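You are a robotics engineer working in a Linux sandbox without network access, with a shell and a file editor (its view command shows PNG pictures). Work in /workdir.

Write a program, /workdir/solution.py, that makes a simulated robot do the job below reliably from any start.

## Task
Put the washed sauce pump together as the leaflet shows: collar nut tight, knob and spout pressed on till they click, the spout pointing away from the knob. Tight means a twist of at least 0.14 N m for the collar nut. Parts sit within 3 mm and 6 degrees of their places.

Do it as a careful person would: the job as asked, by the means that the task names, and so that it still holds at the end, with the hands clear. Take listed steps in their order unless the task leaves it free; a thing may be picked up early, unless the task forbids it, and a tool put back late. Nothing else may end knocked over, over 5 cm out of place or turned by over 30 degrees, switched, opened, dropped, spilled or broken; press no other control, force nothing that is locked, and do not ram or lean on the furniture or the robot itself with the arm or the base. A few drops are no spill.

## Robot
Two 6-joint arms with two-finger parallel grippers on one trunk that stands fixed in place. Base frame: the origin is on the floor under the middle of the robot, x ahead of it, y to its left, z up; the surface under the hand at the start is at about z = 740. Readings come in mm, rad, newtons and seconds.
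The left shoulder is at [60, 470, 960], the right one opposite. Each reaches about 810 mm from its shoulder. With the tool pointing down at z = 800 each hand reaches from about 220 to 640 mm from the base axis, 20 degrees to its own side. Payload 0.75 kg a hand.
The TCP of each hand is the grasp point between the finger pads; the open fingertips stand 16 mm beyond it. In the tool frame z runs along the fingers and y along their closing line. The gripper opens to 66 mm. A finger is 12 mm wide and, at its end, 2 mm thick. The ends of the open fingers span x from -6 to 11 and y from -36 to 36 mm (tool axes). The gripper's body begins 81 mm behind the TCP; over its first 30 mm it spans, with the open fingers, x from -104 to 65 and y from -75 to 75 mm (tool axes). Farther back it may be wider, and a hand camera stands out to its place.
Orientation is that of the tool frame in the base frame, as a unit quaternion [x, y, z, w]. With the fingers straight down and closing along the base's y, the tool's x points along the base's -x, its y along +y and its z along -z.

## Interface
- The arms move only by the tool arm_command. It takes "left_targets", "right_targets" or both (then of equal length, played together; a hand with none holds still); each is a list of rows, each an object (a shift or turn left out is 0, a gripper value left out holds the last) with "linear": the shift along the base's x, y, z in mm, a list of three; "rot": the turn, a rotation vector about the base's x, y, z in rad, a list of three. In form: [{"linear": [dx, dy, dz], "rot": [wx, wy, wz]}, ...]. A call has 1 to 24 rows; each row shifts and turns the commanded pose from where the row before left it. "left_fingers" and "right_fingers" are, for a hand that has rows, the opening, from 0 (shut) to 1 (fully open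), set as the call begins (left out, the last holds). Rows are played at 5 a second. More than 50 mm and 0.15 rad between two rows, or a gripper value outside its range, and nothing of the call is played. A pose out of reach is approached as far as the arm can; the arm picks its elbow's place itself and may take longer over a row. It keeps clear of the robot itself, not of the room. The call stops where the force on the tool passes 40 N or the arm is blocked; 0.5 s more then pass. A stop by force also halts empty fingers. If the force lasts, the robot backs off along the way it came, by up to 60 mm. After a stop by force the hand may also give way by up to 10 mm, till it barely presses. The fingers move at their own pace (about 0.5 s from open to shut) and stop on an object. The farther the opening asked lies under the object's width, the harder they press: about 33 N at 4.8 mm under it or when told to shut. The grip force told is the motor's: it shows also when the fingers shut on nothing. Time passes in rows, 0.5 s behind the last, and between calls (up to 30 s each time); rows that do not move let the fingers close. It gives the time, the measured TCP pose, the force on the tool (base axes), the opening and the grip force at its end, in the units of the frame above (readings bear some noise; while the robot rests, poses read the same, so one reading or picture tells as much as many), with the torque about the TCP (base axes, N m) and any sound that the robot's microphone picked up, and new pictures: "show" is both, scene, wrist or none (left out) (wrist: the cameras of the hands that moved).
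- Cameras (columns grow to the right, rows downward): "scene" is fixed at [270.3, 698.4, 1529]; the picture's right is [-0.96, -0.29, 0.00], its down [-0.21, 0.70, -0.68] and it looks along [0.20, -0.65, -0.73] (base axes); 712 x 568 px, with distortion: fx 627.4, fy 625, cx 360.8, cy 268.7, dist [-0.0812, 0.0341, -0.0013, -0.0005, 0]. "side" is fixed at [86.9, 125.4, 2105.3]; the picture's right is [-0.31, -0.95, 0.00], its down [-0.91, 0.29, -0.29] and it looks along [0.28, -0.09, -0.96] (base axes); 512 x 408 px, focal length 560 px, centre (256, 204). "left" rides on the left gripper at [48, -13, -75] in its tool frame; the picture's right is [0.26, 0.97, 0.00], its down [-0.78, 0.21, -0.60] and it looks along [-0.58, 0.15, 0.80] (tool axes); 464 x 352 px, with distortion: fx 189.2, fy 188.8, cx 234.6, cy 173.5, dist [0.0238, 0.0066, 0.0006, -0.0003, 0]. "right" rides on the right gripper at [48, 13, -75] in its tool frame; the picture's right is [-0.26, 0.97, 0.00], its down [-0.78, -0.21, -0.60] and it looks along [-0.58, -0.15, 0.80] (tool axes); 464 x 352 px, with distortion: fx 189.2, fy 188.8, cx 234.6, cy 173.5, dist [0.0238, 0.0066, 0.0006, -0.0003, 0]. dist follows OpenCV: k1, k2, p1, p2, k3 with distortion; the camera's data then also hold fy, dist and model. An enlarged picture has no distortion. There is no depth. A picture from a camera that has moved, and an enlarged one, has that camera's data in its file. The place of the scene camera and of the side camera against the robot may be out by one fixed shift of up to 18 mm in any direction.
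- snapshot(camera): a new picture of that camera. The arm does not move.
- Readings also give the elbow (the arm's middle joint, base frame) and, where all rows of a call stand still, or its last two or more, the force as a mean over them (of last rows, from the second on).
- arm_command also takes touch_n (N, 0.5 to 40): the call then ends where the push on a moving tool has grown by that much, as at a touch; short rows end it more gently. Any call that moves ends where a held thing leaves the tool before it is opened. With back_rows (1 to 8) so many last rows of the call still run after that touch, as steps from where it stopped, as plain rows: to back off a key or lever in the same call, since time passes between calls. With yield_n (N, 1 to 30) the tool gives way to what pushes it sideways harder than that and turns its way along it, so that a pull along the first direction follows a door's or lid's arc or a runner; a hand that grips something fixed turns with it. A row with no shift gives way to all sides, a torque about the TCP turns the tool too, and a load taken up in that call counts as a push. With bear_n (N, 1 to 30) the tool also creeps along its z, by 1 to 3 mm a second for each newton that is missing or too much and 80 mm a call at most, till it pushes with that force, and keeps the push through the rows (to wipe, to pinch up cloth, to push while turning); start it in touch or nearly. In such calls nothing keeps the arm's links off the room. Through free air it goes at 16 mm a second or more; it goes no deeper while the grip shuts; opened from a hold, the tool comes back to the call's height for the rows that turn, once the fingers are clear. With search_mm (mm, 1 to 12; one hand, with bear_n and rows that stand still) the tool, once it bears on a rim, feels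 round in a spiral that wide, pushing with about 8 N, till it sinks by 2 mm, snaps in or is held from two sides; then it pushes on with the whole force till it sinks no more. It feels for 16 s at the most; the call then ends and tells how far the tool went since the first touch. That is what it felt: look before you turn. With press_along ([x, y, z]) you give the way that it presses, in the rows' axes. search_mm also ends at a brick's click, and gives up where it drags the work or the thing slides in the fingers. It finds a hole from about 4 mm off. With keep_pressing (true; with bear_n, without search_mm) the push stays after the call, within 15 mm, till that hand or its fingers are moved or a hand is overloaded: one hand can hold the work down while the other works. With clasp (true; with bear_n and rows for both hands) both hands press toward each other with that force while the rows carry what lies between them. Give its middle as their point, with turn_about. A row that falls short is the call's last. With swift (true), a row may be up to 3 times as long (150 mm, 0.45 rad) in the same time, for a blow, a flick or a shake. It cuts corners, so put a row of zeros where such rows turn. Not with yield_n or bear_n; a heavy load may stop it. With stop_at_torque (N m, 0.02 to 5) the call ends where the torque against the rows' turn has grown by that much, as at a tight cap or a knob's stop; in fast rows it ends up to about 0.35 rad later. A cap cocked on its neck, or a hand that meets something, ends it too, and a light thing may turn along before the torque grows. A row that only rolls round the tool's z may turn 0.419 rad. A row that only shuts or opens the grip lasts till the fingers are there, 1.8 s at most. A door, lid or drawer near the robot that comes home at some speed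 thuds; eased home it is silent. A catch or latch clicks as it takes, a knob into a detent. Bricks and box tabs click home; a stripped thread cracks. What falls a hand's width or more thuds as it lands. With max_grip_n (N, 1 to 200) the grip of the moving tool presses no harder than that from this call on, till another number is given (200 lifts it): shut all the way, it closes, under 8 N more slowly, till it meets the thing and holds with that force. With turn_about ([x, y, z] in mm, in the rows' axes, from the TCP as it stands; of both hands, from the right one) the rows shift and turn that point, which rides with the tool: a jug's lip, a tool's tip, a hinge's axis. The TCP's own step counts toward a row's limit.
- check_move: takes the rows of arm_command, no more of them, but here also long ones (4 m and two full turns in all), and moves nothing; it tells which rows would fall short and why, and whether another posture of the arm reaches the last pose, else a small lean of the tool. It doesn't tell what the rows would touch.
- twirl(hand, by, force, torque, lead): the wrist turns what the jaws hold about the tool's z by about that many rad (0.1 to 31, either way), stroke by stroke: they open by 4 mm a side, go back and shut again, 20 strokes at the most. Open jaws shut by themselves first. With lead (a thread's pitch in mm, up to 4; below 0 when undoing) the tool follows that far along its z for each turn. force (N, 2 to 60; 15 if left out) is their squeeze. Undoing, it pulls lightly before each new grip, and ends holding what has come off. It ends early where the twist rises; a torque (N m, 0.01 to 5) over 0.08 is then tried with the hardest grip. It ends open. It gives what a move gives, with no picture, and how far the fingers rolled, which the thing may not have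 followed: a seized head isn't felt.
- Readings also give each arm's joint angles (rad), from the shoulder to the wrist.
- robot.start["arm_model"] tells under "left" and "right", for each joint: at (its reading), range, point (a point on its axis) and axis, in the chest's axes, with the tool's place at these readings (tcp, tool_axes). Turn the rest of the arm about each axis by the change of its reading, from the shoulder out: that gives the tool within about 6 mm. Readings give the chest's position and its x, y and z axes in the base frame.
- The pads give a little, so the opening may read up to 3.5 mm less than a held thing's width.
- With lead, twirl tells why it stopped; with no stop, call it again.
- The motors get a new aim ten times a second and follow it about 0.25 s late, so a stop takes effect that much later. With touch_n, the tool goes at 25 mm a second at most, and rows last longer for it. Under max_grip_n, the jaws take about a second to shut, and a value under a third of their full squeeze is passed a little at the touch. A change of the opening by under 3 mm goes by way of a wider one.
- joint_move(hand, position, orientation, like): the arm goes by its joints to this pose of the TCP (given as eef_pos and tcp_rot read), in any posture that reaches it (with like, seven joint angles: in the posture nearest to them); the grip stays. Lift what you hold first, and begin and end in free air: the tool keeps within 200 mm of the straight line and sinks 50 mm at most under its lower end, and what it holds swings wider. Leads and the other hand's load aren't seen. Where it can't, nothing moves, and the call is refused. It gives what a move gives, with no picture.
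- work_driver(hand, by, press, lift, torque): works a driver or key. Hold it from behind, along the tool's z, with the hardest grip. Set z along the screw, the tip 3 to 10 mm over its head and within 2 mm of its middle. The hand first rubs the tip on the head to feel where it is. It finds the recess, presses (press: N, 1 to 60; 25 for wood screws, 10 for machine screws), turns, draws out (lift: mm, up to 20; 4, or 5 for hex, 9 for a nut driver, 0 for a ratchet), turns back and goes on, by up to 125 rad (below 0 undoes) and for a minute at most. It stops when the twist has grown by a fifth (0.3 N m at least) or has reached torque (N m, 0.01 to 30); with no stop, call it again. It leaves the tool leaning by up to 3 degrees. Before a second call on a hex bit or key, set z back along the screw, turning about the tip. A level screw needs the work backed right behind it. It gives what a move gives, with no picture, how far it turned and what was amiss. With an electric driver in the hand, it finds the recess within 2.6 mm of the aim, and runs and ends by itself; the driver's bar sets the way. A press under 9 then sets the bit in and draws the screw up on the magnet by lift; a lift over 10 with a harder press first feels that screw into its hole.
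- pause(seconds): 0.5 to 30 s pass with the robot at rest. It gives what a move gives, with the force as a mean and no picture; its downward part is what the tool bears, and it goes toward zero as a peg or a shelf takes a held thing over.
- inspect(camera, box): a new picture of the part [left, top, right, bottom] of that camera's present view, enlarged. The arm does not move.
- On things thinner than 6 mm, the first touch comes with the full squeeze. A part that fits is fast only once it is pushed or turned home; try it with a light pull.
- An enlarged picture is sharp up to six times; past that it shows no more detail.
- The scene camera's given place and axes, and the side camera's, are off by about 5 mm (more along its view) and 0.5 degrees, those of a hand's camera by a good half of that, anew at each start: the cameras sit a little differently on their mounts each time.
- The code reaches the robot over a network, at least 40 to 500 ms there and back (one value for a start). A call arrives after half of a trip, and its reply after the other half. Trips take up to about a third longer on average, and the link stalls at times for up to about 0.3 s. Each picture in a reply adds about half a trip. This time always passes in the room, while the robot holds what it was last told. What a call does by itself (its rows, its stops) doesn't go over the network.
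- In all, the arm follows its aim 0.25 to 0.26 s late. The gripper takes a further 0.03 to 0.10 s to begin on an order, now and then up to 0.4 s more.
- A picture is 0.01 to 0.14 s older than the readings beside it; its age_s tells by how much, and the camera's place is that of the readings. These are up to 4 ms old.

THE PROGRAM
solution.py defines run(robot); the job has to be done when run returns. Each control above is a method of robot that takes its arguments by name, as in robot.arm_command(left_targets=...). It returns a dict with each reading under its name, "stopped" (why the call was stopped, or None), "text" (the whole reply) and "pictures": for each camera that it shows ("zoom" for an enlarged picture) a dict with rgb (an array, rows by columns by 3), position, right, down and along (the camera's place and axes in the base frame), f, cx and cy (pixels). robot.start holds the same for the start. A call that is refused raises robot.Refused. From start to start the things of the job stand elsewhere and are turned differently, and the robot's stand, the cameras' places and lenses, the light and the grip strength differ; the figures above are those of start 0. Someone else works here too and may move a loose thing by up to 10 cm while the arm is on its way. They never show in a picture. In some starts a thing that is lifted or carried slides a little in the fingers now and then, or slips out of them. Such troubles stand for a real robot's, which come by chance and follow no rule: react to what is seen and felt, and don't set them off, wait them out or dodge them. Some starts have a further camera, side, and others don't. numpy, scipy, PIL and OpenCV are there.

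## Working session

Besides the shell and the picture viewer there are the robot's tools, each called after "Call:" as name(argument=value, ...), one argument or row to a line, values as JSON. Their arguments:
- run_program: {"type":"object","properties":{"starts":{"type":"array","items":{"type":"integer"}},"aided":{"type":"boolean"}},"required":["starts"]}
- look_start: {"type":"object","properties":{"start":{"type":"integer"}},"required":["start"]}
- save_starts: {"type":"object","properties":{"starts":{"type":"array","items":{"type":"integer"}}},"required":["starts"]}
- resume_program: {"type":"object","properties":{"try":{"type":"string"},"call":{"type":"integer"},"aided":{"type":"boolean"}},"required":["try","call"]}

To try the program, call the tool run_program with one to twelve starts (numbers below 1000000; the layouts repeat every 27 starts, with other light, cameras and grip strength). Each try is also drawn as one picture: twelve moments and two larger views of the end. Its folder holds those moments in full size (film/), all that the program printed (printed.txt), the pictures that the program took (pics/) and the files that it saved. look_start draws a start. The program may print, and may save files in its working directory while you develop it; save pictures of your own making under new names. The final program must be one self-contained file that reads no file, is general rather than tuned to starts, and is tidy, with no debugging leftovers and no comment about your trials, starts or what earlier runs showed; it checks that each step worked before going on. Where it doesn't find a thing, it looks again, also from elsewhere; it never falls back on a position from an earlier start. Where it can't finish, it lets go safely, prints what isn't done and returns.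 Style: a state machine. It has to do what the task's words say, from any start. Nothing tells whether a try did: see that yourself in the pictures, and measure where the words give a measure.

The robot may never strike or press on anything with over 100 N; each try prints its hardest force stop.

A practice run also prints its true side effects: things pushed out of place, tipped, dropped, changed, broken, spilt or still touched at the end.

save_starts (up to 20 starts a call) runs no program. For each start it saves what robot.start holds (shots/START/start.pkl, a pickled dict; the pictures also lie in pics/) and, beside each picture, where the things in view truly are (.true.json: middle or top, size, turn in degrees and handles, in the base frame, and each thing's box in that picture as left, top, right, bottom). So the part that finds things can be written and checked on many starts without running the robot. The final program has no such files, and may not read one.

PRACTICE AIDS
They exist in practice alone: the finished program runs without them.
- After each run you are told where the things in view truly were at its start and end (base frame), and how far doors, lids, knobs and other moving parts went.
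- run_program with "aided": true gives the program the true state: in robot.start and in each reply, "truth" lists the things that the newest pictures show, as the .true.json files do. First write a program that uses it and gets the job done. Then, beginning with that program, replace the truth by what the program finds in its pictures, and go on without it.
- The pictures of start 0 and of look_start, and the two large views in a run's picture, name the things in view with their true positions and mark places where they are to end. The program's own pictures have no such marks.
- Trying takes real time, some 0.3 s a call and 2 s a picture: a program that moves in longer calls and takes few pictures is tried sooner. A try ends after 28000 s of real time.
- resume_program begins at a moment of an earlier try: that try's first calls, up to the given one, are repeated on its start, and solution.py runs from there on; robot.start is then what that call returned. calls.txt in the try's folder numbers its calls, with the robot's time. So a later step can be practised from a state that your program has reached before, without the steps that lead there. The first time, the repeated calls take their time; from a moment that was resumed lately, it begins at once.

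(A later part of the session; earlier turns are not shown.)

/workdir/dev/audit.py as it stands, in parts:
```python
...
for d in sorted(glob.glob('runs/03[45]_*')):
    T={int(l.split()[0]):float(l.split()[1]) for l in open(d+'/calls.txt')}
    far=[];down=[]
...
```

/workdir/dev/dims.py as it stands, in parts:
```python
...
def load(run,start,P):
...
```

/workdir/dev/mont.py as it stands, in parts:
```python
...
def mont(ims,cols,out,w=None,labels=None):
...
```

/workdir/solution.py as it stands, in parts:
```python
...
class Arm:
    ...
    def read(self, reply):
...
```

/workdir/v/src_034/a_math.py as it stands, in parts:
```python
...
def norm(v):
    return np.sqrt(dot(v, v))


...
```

View /workdir/runs/035_start149/film.png

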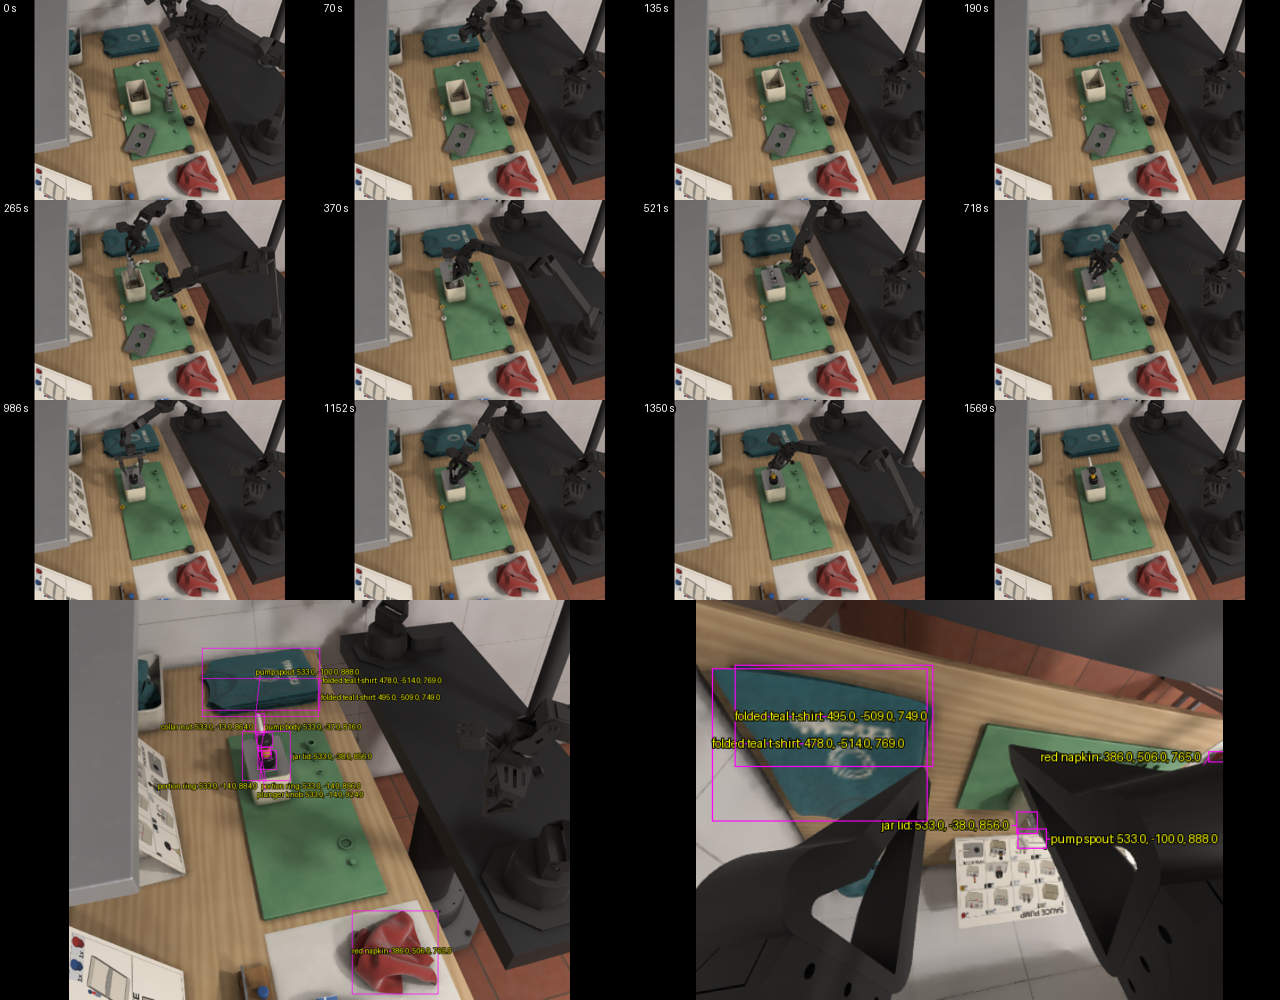

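```bash
cd /workdir && cat > dev/audit2.py <<'EOF'
import glob,json,os,sys,numpy as np,cv2
sys.path.insert(0,'dev');from mont import mont
def sq(f,s):
    im=cv2.imread(f);k=s/max(im.shape[:2]);im=cv2.resize(im,None,fx=k,fy=k,interpolation=cv2.INTER_AREA);o=np.zeros((s,s,3),np.uint8);im=im[:s,:s];o[:im.shape[0],:im.shape[1]]=(255*(im/255)**.7);return o
for s,lo,hi in((140,235,277),(149,285,329),(150,495,541)):
    d=glob.glob(f'runs/03[45]_start{s}')[0]
    fs=[f for f in sorted(glob.glob(d+'/pics/*.png')) if lo<=int(os.path.basename(f)[:3])<=hi][-15:]
    mont([sq(f,270) for f in fs],5,f'v/au{s}.png',labels=[f'{s}:'+os.path.basename(f)[:-4] for f in fs])
B={138:(575,-75,-91),139:(524,-18,-90),140:(526,26,-90),141:(482,21,-93),142:(437,-27,-93),143:(575,-26,-94),144:(576,25,-91),145:(527,41,-89),146:(526,-75,-90),147:(626,76,-91),148:(527,-74,-90),149:(533,-14,-89),150:(526,-126,-90),151:(525,76,-91),152:(450,81,-88),153:(575,-26,-90)}
ims=[];lab=[]
for s,(x,y,a) in B.items():
    d=glob.glob(f'runs/03[45]_start{s}')[0];got=[]
    M={'B':np.array([x,y,875.]),'O':np.array([x+55*np.cos(np.radians(a)),y+55*np.sin(np.radians(a)),875.])}
    for f in sorted(glob.glob(d+'/pics/*_zoom.json')):
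        j=json.load(open(f));p=np.array(j['position'])
        for k,m in M.items():
            if np.linalg.norm((p-m)[:2])<30 and 95<p[2]-m[2]<185:
                im=cv2.imread(f[:-4]+'png');h,w=im.shape[:2];c=im[h//4:3*h//4,w//4:3*w//4].astype(float)+3
                red=((c[...,2]>1.6*c[...,1])&(c[...,2]>1.6*c[...,0])&(c[...,1]<1.3*c[...,0])).mean()
                got.append((f[:-4]+'png',k,red))
    print(s,[(os.path.basename(f)[:3],k,round(float(r),3)) for f,k,r in got][:8])
    g=[x for x in got if x[2]>0.001][:3]
    for i in range(3):
        ims.append(sq(g[i][0],150) if i<len(g) else np.zeros((150,150,3),np.uint8));lab.append(f'{s}:{os.path.basename(g[i][0])[:3]}{g[i][1]}' if i<len(g) else '')
mont(ims,9,'v/au_balls.png',labels=lab)
EOF
python3 dev/audit2.py
```

```text
138 [('171', 'B', 0.074), ('175', 'B', 0.057), ('186', 'B', 0.098), ('208', 'O', 0.151), ('212', 'O', 0.106), ('223', 'O', 0.038), ('266', 'B', 0.069)]
139 [('176', 'B', 0.073), ('176', 'O', 0.073), ('180', 'O', 0.057), ('191', 'B', 0.088), ('212', 'O', 0.1), ('215', 'O', 0.076), ('220', 'O', 0.033), ('258', 'B', 0.073)]
140 [('221', 'B', 0.157), ('225', 'B', 0.109), ('234', 'B', 0.177), ('259', 'O', 0.11), ('263', 'O', 0.083), ('274', 'O', 0.033), ('351', 'B', 0.072)]
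141 [('227', 'B', 0.093), ('246', 'O', 0.1), ('249', 'O', 0.076), ('259', 'O', 0.037), ('297', 'B', 0.058), ('324', 'B', 0.0), ('328', 'B', 0.0)]
142 [('205', 'B', 0.087), ('210', 'B', 0.086), ('220', 'B', 0.13), ('238', 'O', 0.083), ('241', 'O', 0.091), ('254', 'O', 0.044), ('308', 'B', 0.062)]
143 [('194', 'O', 0.149), ('197', 'O', 0.111), ('210', 'B', 0.184), ('248', 'O', 0.061), ('286', 'B', 0.128), ('309', 'O', 0.001), ('312', 'O', 0.0), ('320', 'O', 0.0)]
144 [('143', 'B', 0.126), ('147', 'B', 0.104), ('151', 'B', 0.101), ('161', 'B', 0.135), ('182', 'O', 0.151), ('186', 'O', 0.101), ('196', 'O', 0.043), ('238', 'B', 0.102)]
145 [('231', 'B', 0.108), ('236', 'B', 0.084), ('239', 'B', 0.088), ('249', 'B', 0.097), ('271', 'O', 0.149), ('275', 'O', 0.129), ('278', 'O', 0.118), ('287', 'O', 0.047)]
146 [('178', 'B', 0.113), ('181', 'B', 0.089), ('185', 'B', 0.094), ('195', 'B', 0.113), ('233', 'O', 0.029), ('268', 'B', 0.073)]
147 [('171', 'B', 0.089), ('175', 'B', 0.065), ('185', 'B', 0.09), ('206', 'B', 0.09), ('209', 'B', 0.112), ('223', 'O', 0.04), ('263', 'B', 0.132)]
148 [('149', 'B', 0.074), ('153', 'B', 0.052), ('156', 'B', 0.057), ('168', 'B', 0.081), ('186', 'O', 0.095), ('189', 'O', 0.076), ('195', 'O', 0.038), ('246', 'B', 0.048)]
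149 [('260', 'B', 0.104), ('277', 'B', 0.122), ('298', 'O', 0.151), ('302', 'O', 0.113), ('311', 'O', 0.044), ('396', 'B', 0.051)]
150 [('181', 'B', 0.065), ('184', 'B', 0.06), ('187', 'B', 0.062), ('197', 'B', 0.084), ('215', 'O', 0.117), ('218', 'O', 0.103), ('221', 'O', 0.096), ('224', 'O', 0.096)]
151 [('123', 'O', 0.085), ('126', 'O', 0.066), ('138', 'B', 0.095), ('163', 'O', 0.086), ('176', 'O', 0.03), ('215', 'B', 0.051)]
152 [('167', 'B', 0.094), ('170', 'B', 0.069), ('175', 'B', 0.062), ('179', 'B', 0.063), ('189', 'B', 0.069), ('215', 'O', 0.111), ('221', 'O', 0.079), ('224', 'O', 0.084)]
153 [('145', 'B', 0.082), ('148', 'B', 0.061), ('158', 'B', 0.095), ('175', 'O', 0.084), ('183', 'O', 0.133), ('186', 'O', 0.103), ('190', 'O', 0.095), ('193', 'O', 0.098)]
```

View /workdir/v/au_balls.png

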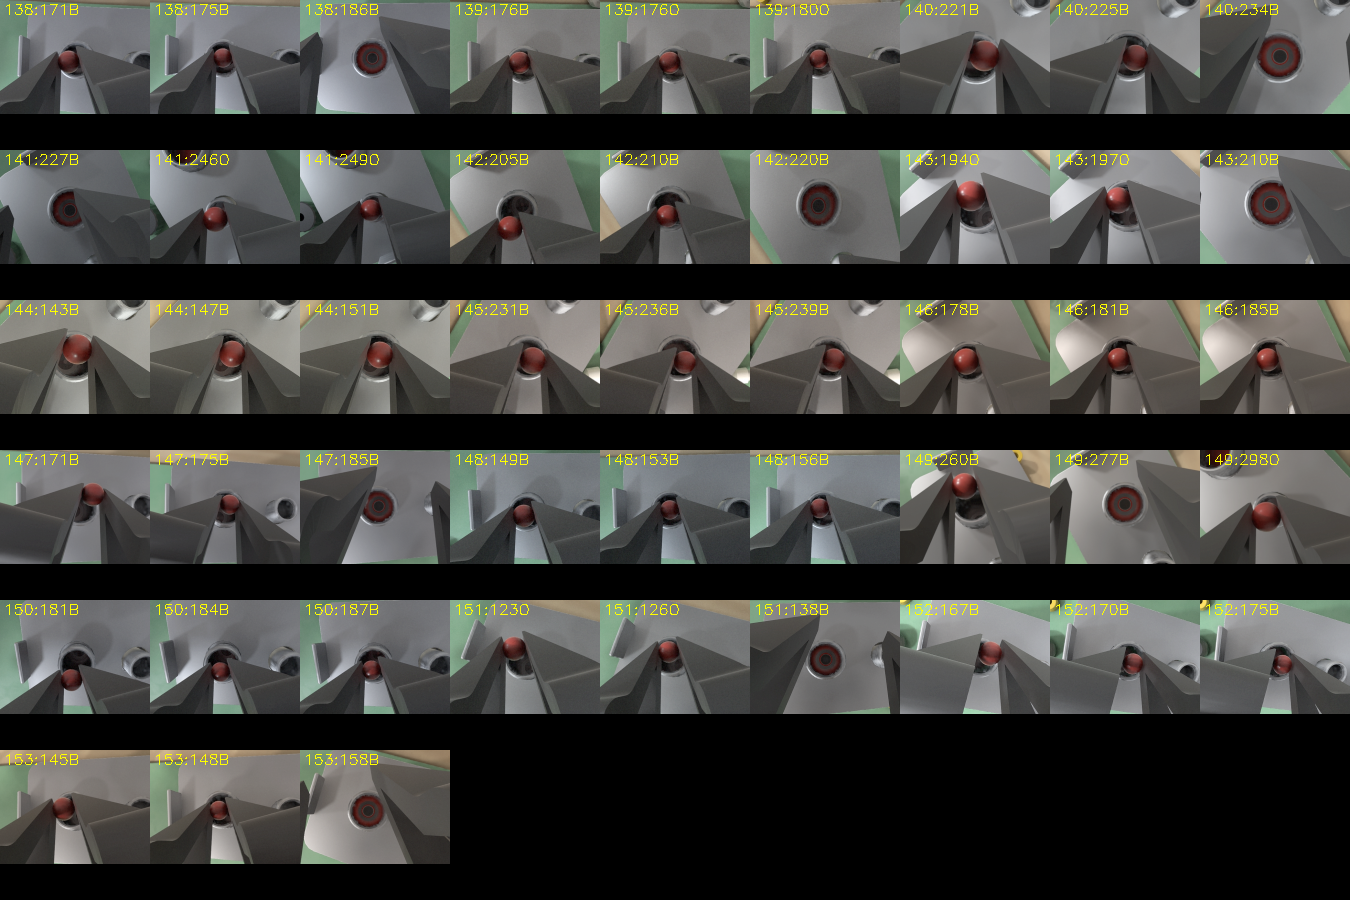

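View /workdir/v/au140.png

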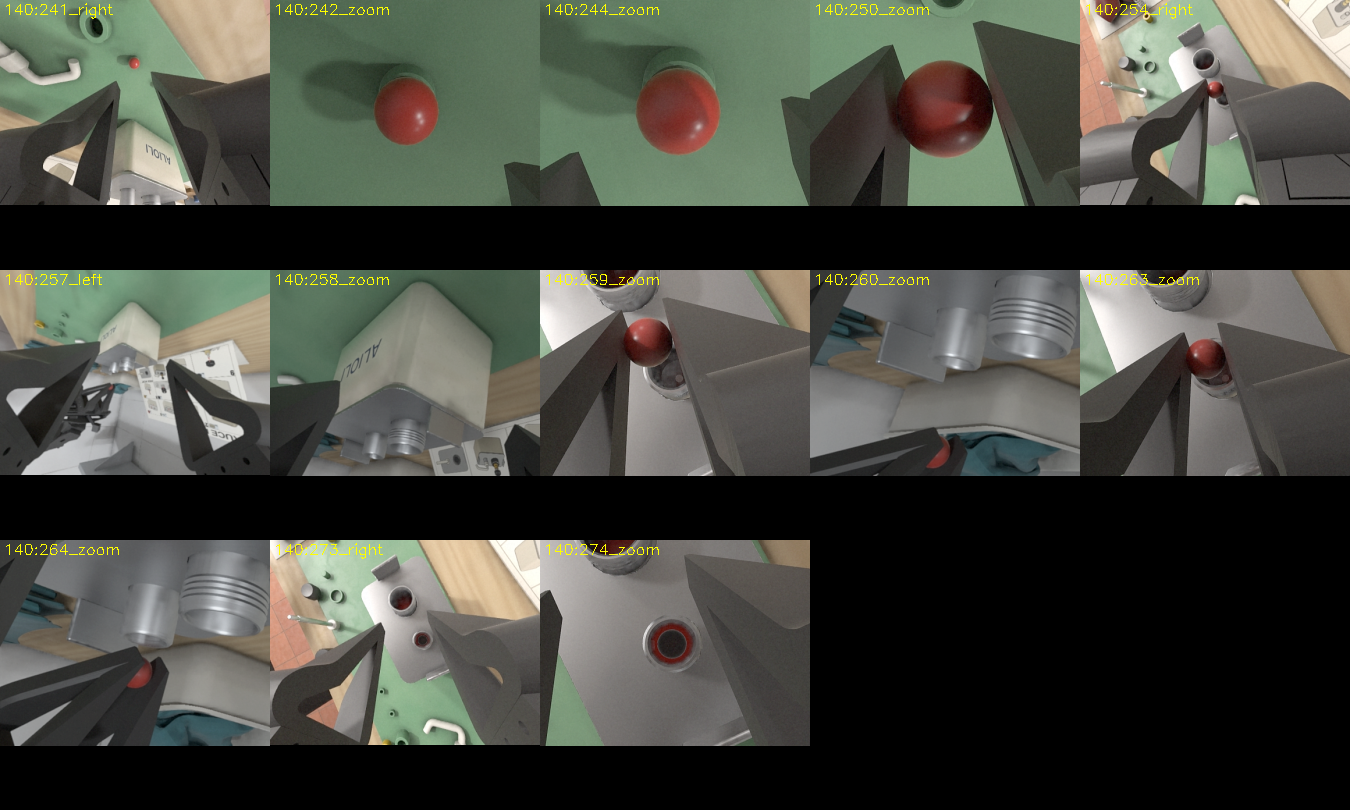

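View /workdir/v/au149.png

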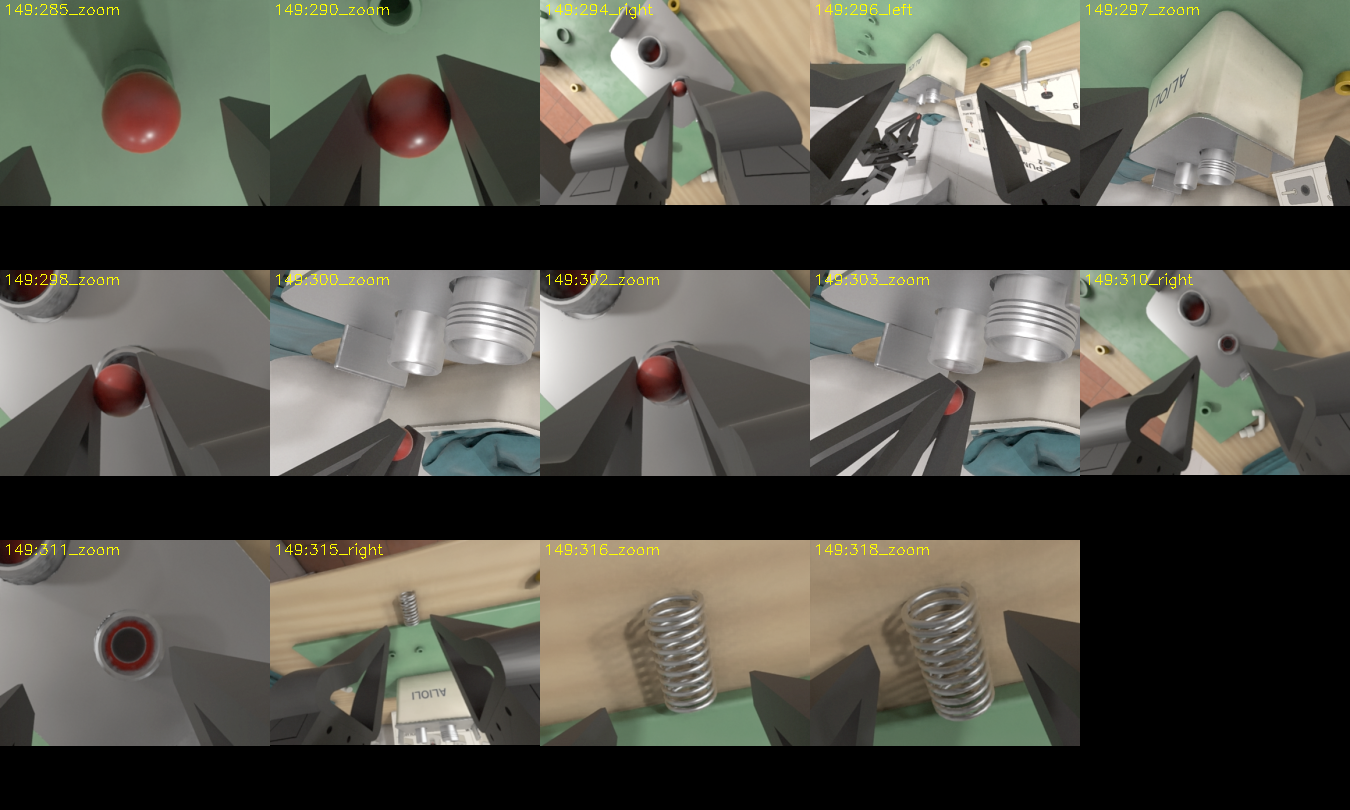

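View /workdir/v/au150.png

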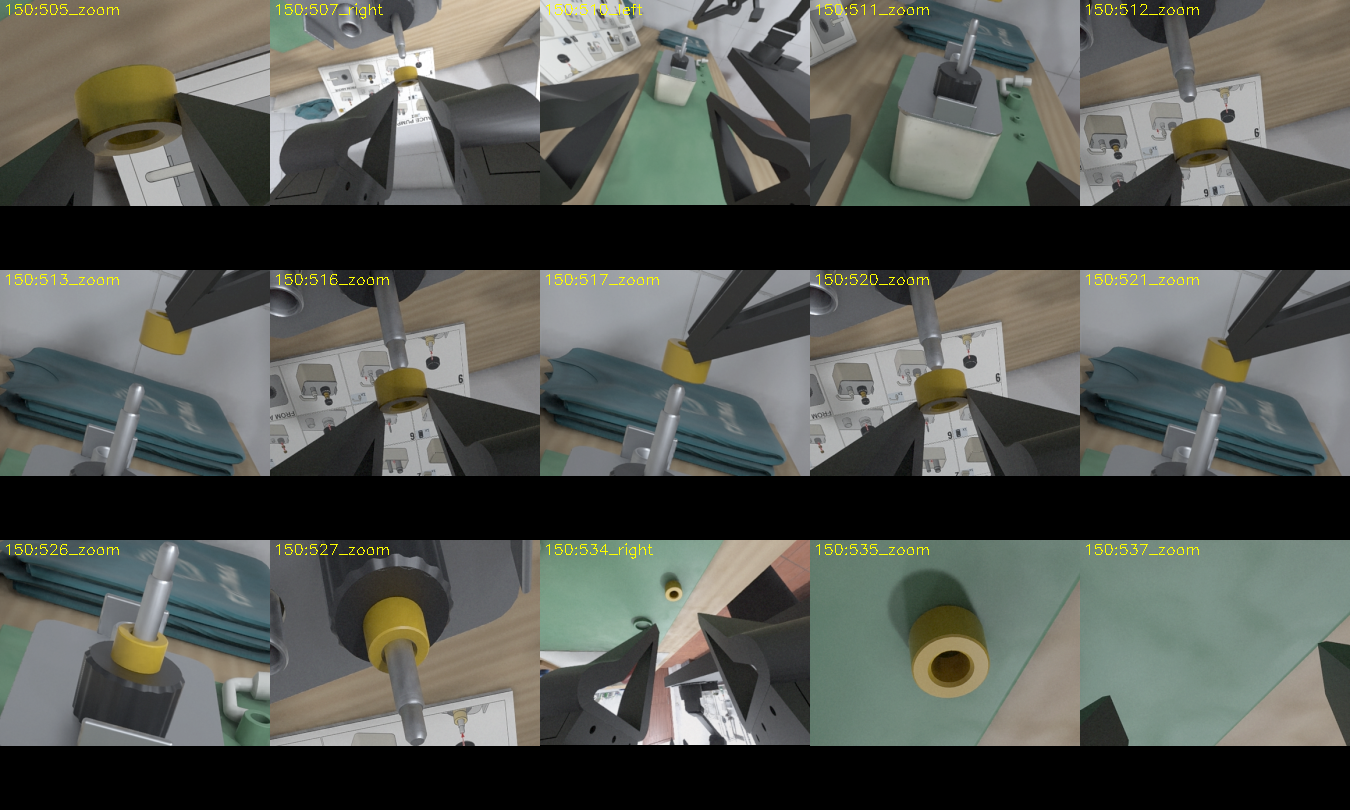

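```bash
cd /workdir && cat > dev/audit3.py <<'EOF'
src=open('dev/audit2.py').read()
exec(src[:src.index('for s,lo,hi')]);exec(src[src.index('B={'):src.index('ims=[]')])
ims=[];lab=[]
for s,(x,y,a) in B.items():
    d=glob.glob(f'runs/03[45]_start{s}')[0];C={int(l.split()[0]):l.split()[3] for l in open(d+'/calls.txt')};g=[]
    M={'B':np.array([x,y,875.]),'O':np.array([x+55*np.cos(np.radians(a)),y+55*np.sin(np.radians(a)),875.])}
    for f in sorted(glob.glob(d+'/pics/*_zoom.json')):
        n=int(os.path.basename(f)[:3]);p=np.array(json.load(open(f))['position'])
        k=min(M,key=lambda k:np.linalg.norm((p-M[k])[:2]));m=M[k]
        wide=glob.glob(f'{d}/pics/{n-1:03d}_[lr]*.json')
        if np.linalg.norm((p-m)[:2])<30 and 95<p[2]-m[2]<185 and wide and np.linalg.norm(np.array(json.load(open(wide[0]))['position'])-p)<3: g.append((f[:-4]+'png',k))
    print(s,[(os.path.basename(f)[:3],k) for f,k in g])
    for i in range(3):
        ims.append(sq(g[i][0],240)[16:166,45:195] if i<len(g) else np.zeros((150,150,3),np.uint8));lab.append(f'{s}:{os.path.basename(g[i][0])[:3]}{g[i][1]}' if i<len(g) else '')
mont(ims,9,'v/au_balls.png',labels=lab)
d='runs/035_start149'
fs=[f for f in sorted(glob.glob(d+'/pics/*.png')) if 315<=int(os.path.basename(f)[:3])<=396 and json.load(open(f[:-3]+'json'))['position'][2]<1400][:25]
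mont([sq(f,270)[:210] for f in fs],5,'v/au149.png',labels=[os.path.basename(f)[:-4] for f in fs])
EOF
python3 dev/audit3.py; sed -n 316,331p runs/035_start149/calls.txt | tr '\n' ';'; grep -n "#" solution.py | cut -c1-170
```

```text
138 [('186', 'B'), ('223', 'O'), ('266', 'B')]
139 [('191', 'B'), ('258', 'B')]
140 [('234', 'B'), ('274', 'O'), ('351', 'B')]
141 [('227', 'B'), ('259', 'O'), ('297', 'B')]
142 [('220', 'B'), ('254', 'O'), ('308', 'B')]
143 [('210', 'B'), ('248', 'O'), ('286', 'B')]
144 [('161', 'B'), ('196', 'O'), ('238', 'B')]
145 [('249', 'B'), ('287', 'O'), ('327', 'B')]
146 [('195', 'B'), ('233', 'O'), ('268', 'B')]
147 [('185', 'B'), ('223', 'O'), ('263', 'B')]
148 [('246', 'B')]
149 [('277', 'B'), ('311', 'O'), ('396', 'B')]
150 [('197', 'B'), ('235', 'O'), ('276', 'B')]
151 [('138', 'B'), ('176', 'O'), ('215', 'B')]
152 [('189', 'B'), ('235', 'O'), ('288', 'B')]
153 [('158', 'B'), ('183', 'O'), ('203', 'O'), ('249', 'B')]
316 641.0 s inspect;317 642.7 s arm_command;318 644.2 s arm_command;319 645.9 s arm_command;320 646.1 s inspect;321 652.0 s arm_command;322 657.4 s arm_command;323 657.6 s snapshot;324 665.1 s arm_command;325 666.4 s arm_command;326 666.6 s snapshot;327 669.0 s inspect;328 669.9 s inspect;329 670.2 s inspect;330 674.0 s arm_command;331 674.2 s inspect;18:# ---------------------------------------------------------------- poses (mm, rad)
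130:# ---------------------------------------------------------------- solids
372:# ---------------------------------------------------------------- what the pump, its board and the hands look like
451:# ---------------------------------------------------------------- fitting shapes to pictures
905:# ---------------------------------------------------------------- one arm
1128:# ---------------------------------------------------------------- the parts and how they can be held
1234:# ---------------------------------------------------------------- finding things
1506:# ---------------------------------------------------------------- choosing hands, grasps and ways
1795:# ---------------------------------------------------------------- what an arm does by sight
1798:# Postures to wait in: drawn up with the hand hanging, or folded flat.
2100:# ---------------------------------------------------------------- the job, as a state machine
2104:# Where on the board the hands look, from how high, and what evidence from how many views spares them that.
```

View /workdir/v/au_balls.png

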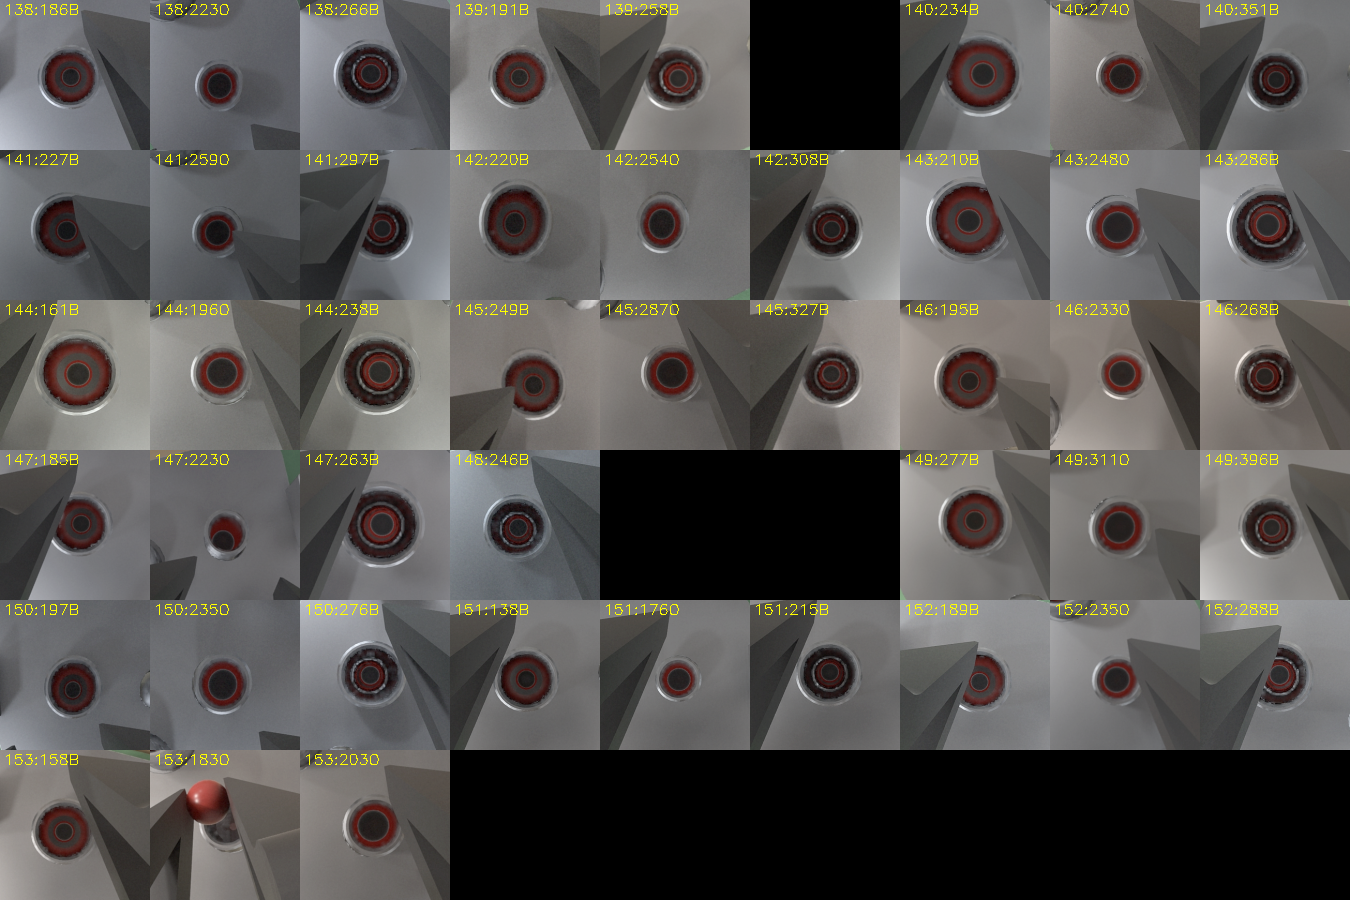

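View /workdir/v/au149.png

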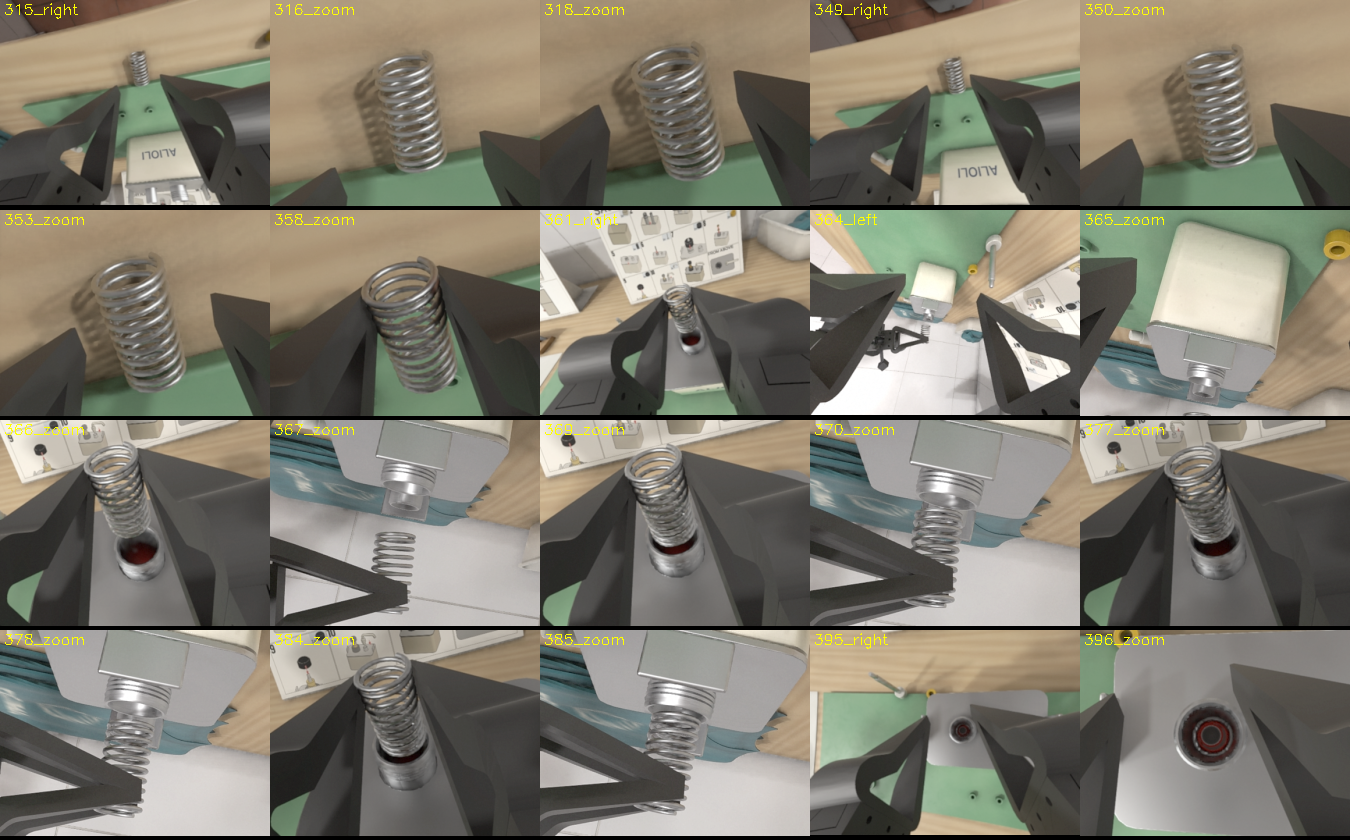

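View /workdir/runs/034_start139/pics/220_zoom.png

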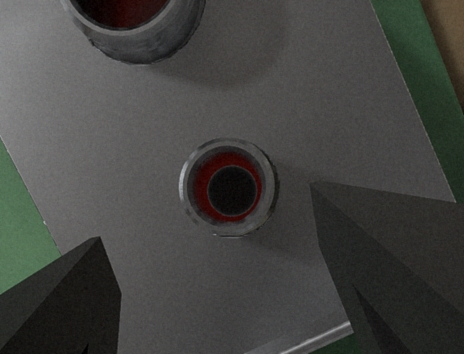

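```bash
cd /workdir && cmp solution.py runs/035_start153/solution.py && cmp solution.py runs/034_start138/solution.py && echo "final file = tested file"; grep -n "^import\|^from\|print(" solution.py | cut -c1-140
```

```text
final file = tested file
7:import collections
8:import contextlib
9:import copy
10:import functools
11:import itertools
13:import cv2
14:import numpy as np
15:from scipy.spatial import ConvexHull
16:from scipy.spatial.transform import Rotation
2460:            print(f"Not done: the spout has latched, but points {self.askew:.0f} degrees to one side.")
2462:            print(f"The pump is put together: the collar nut took {self.last_twists().min():.2f} N m, knob and spout clicked.")
2465:            print(f"Not fitted: {left}.", *(f"Last trouble: {trouble}." for trouble in self.troubles[-1:]))
```

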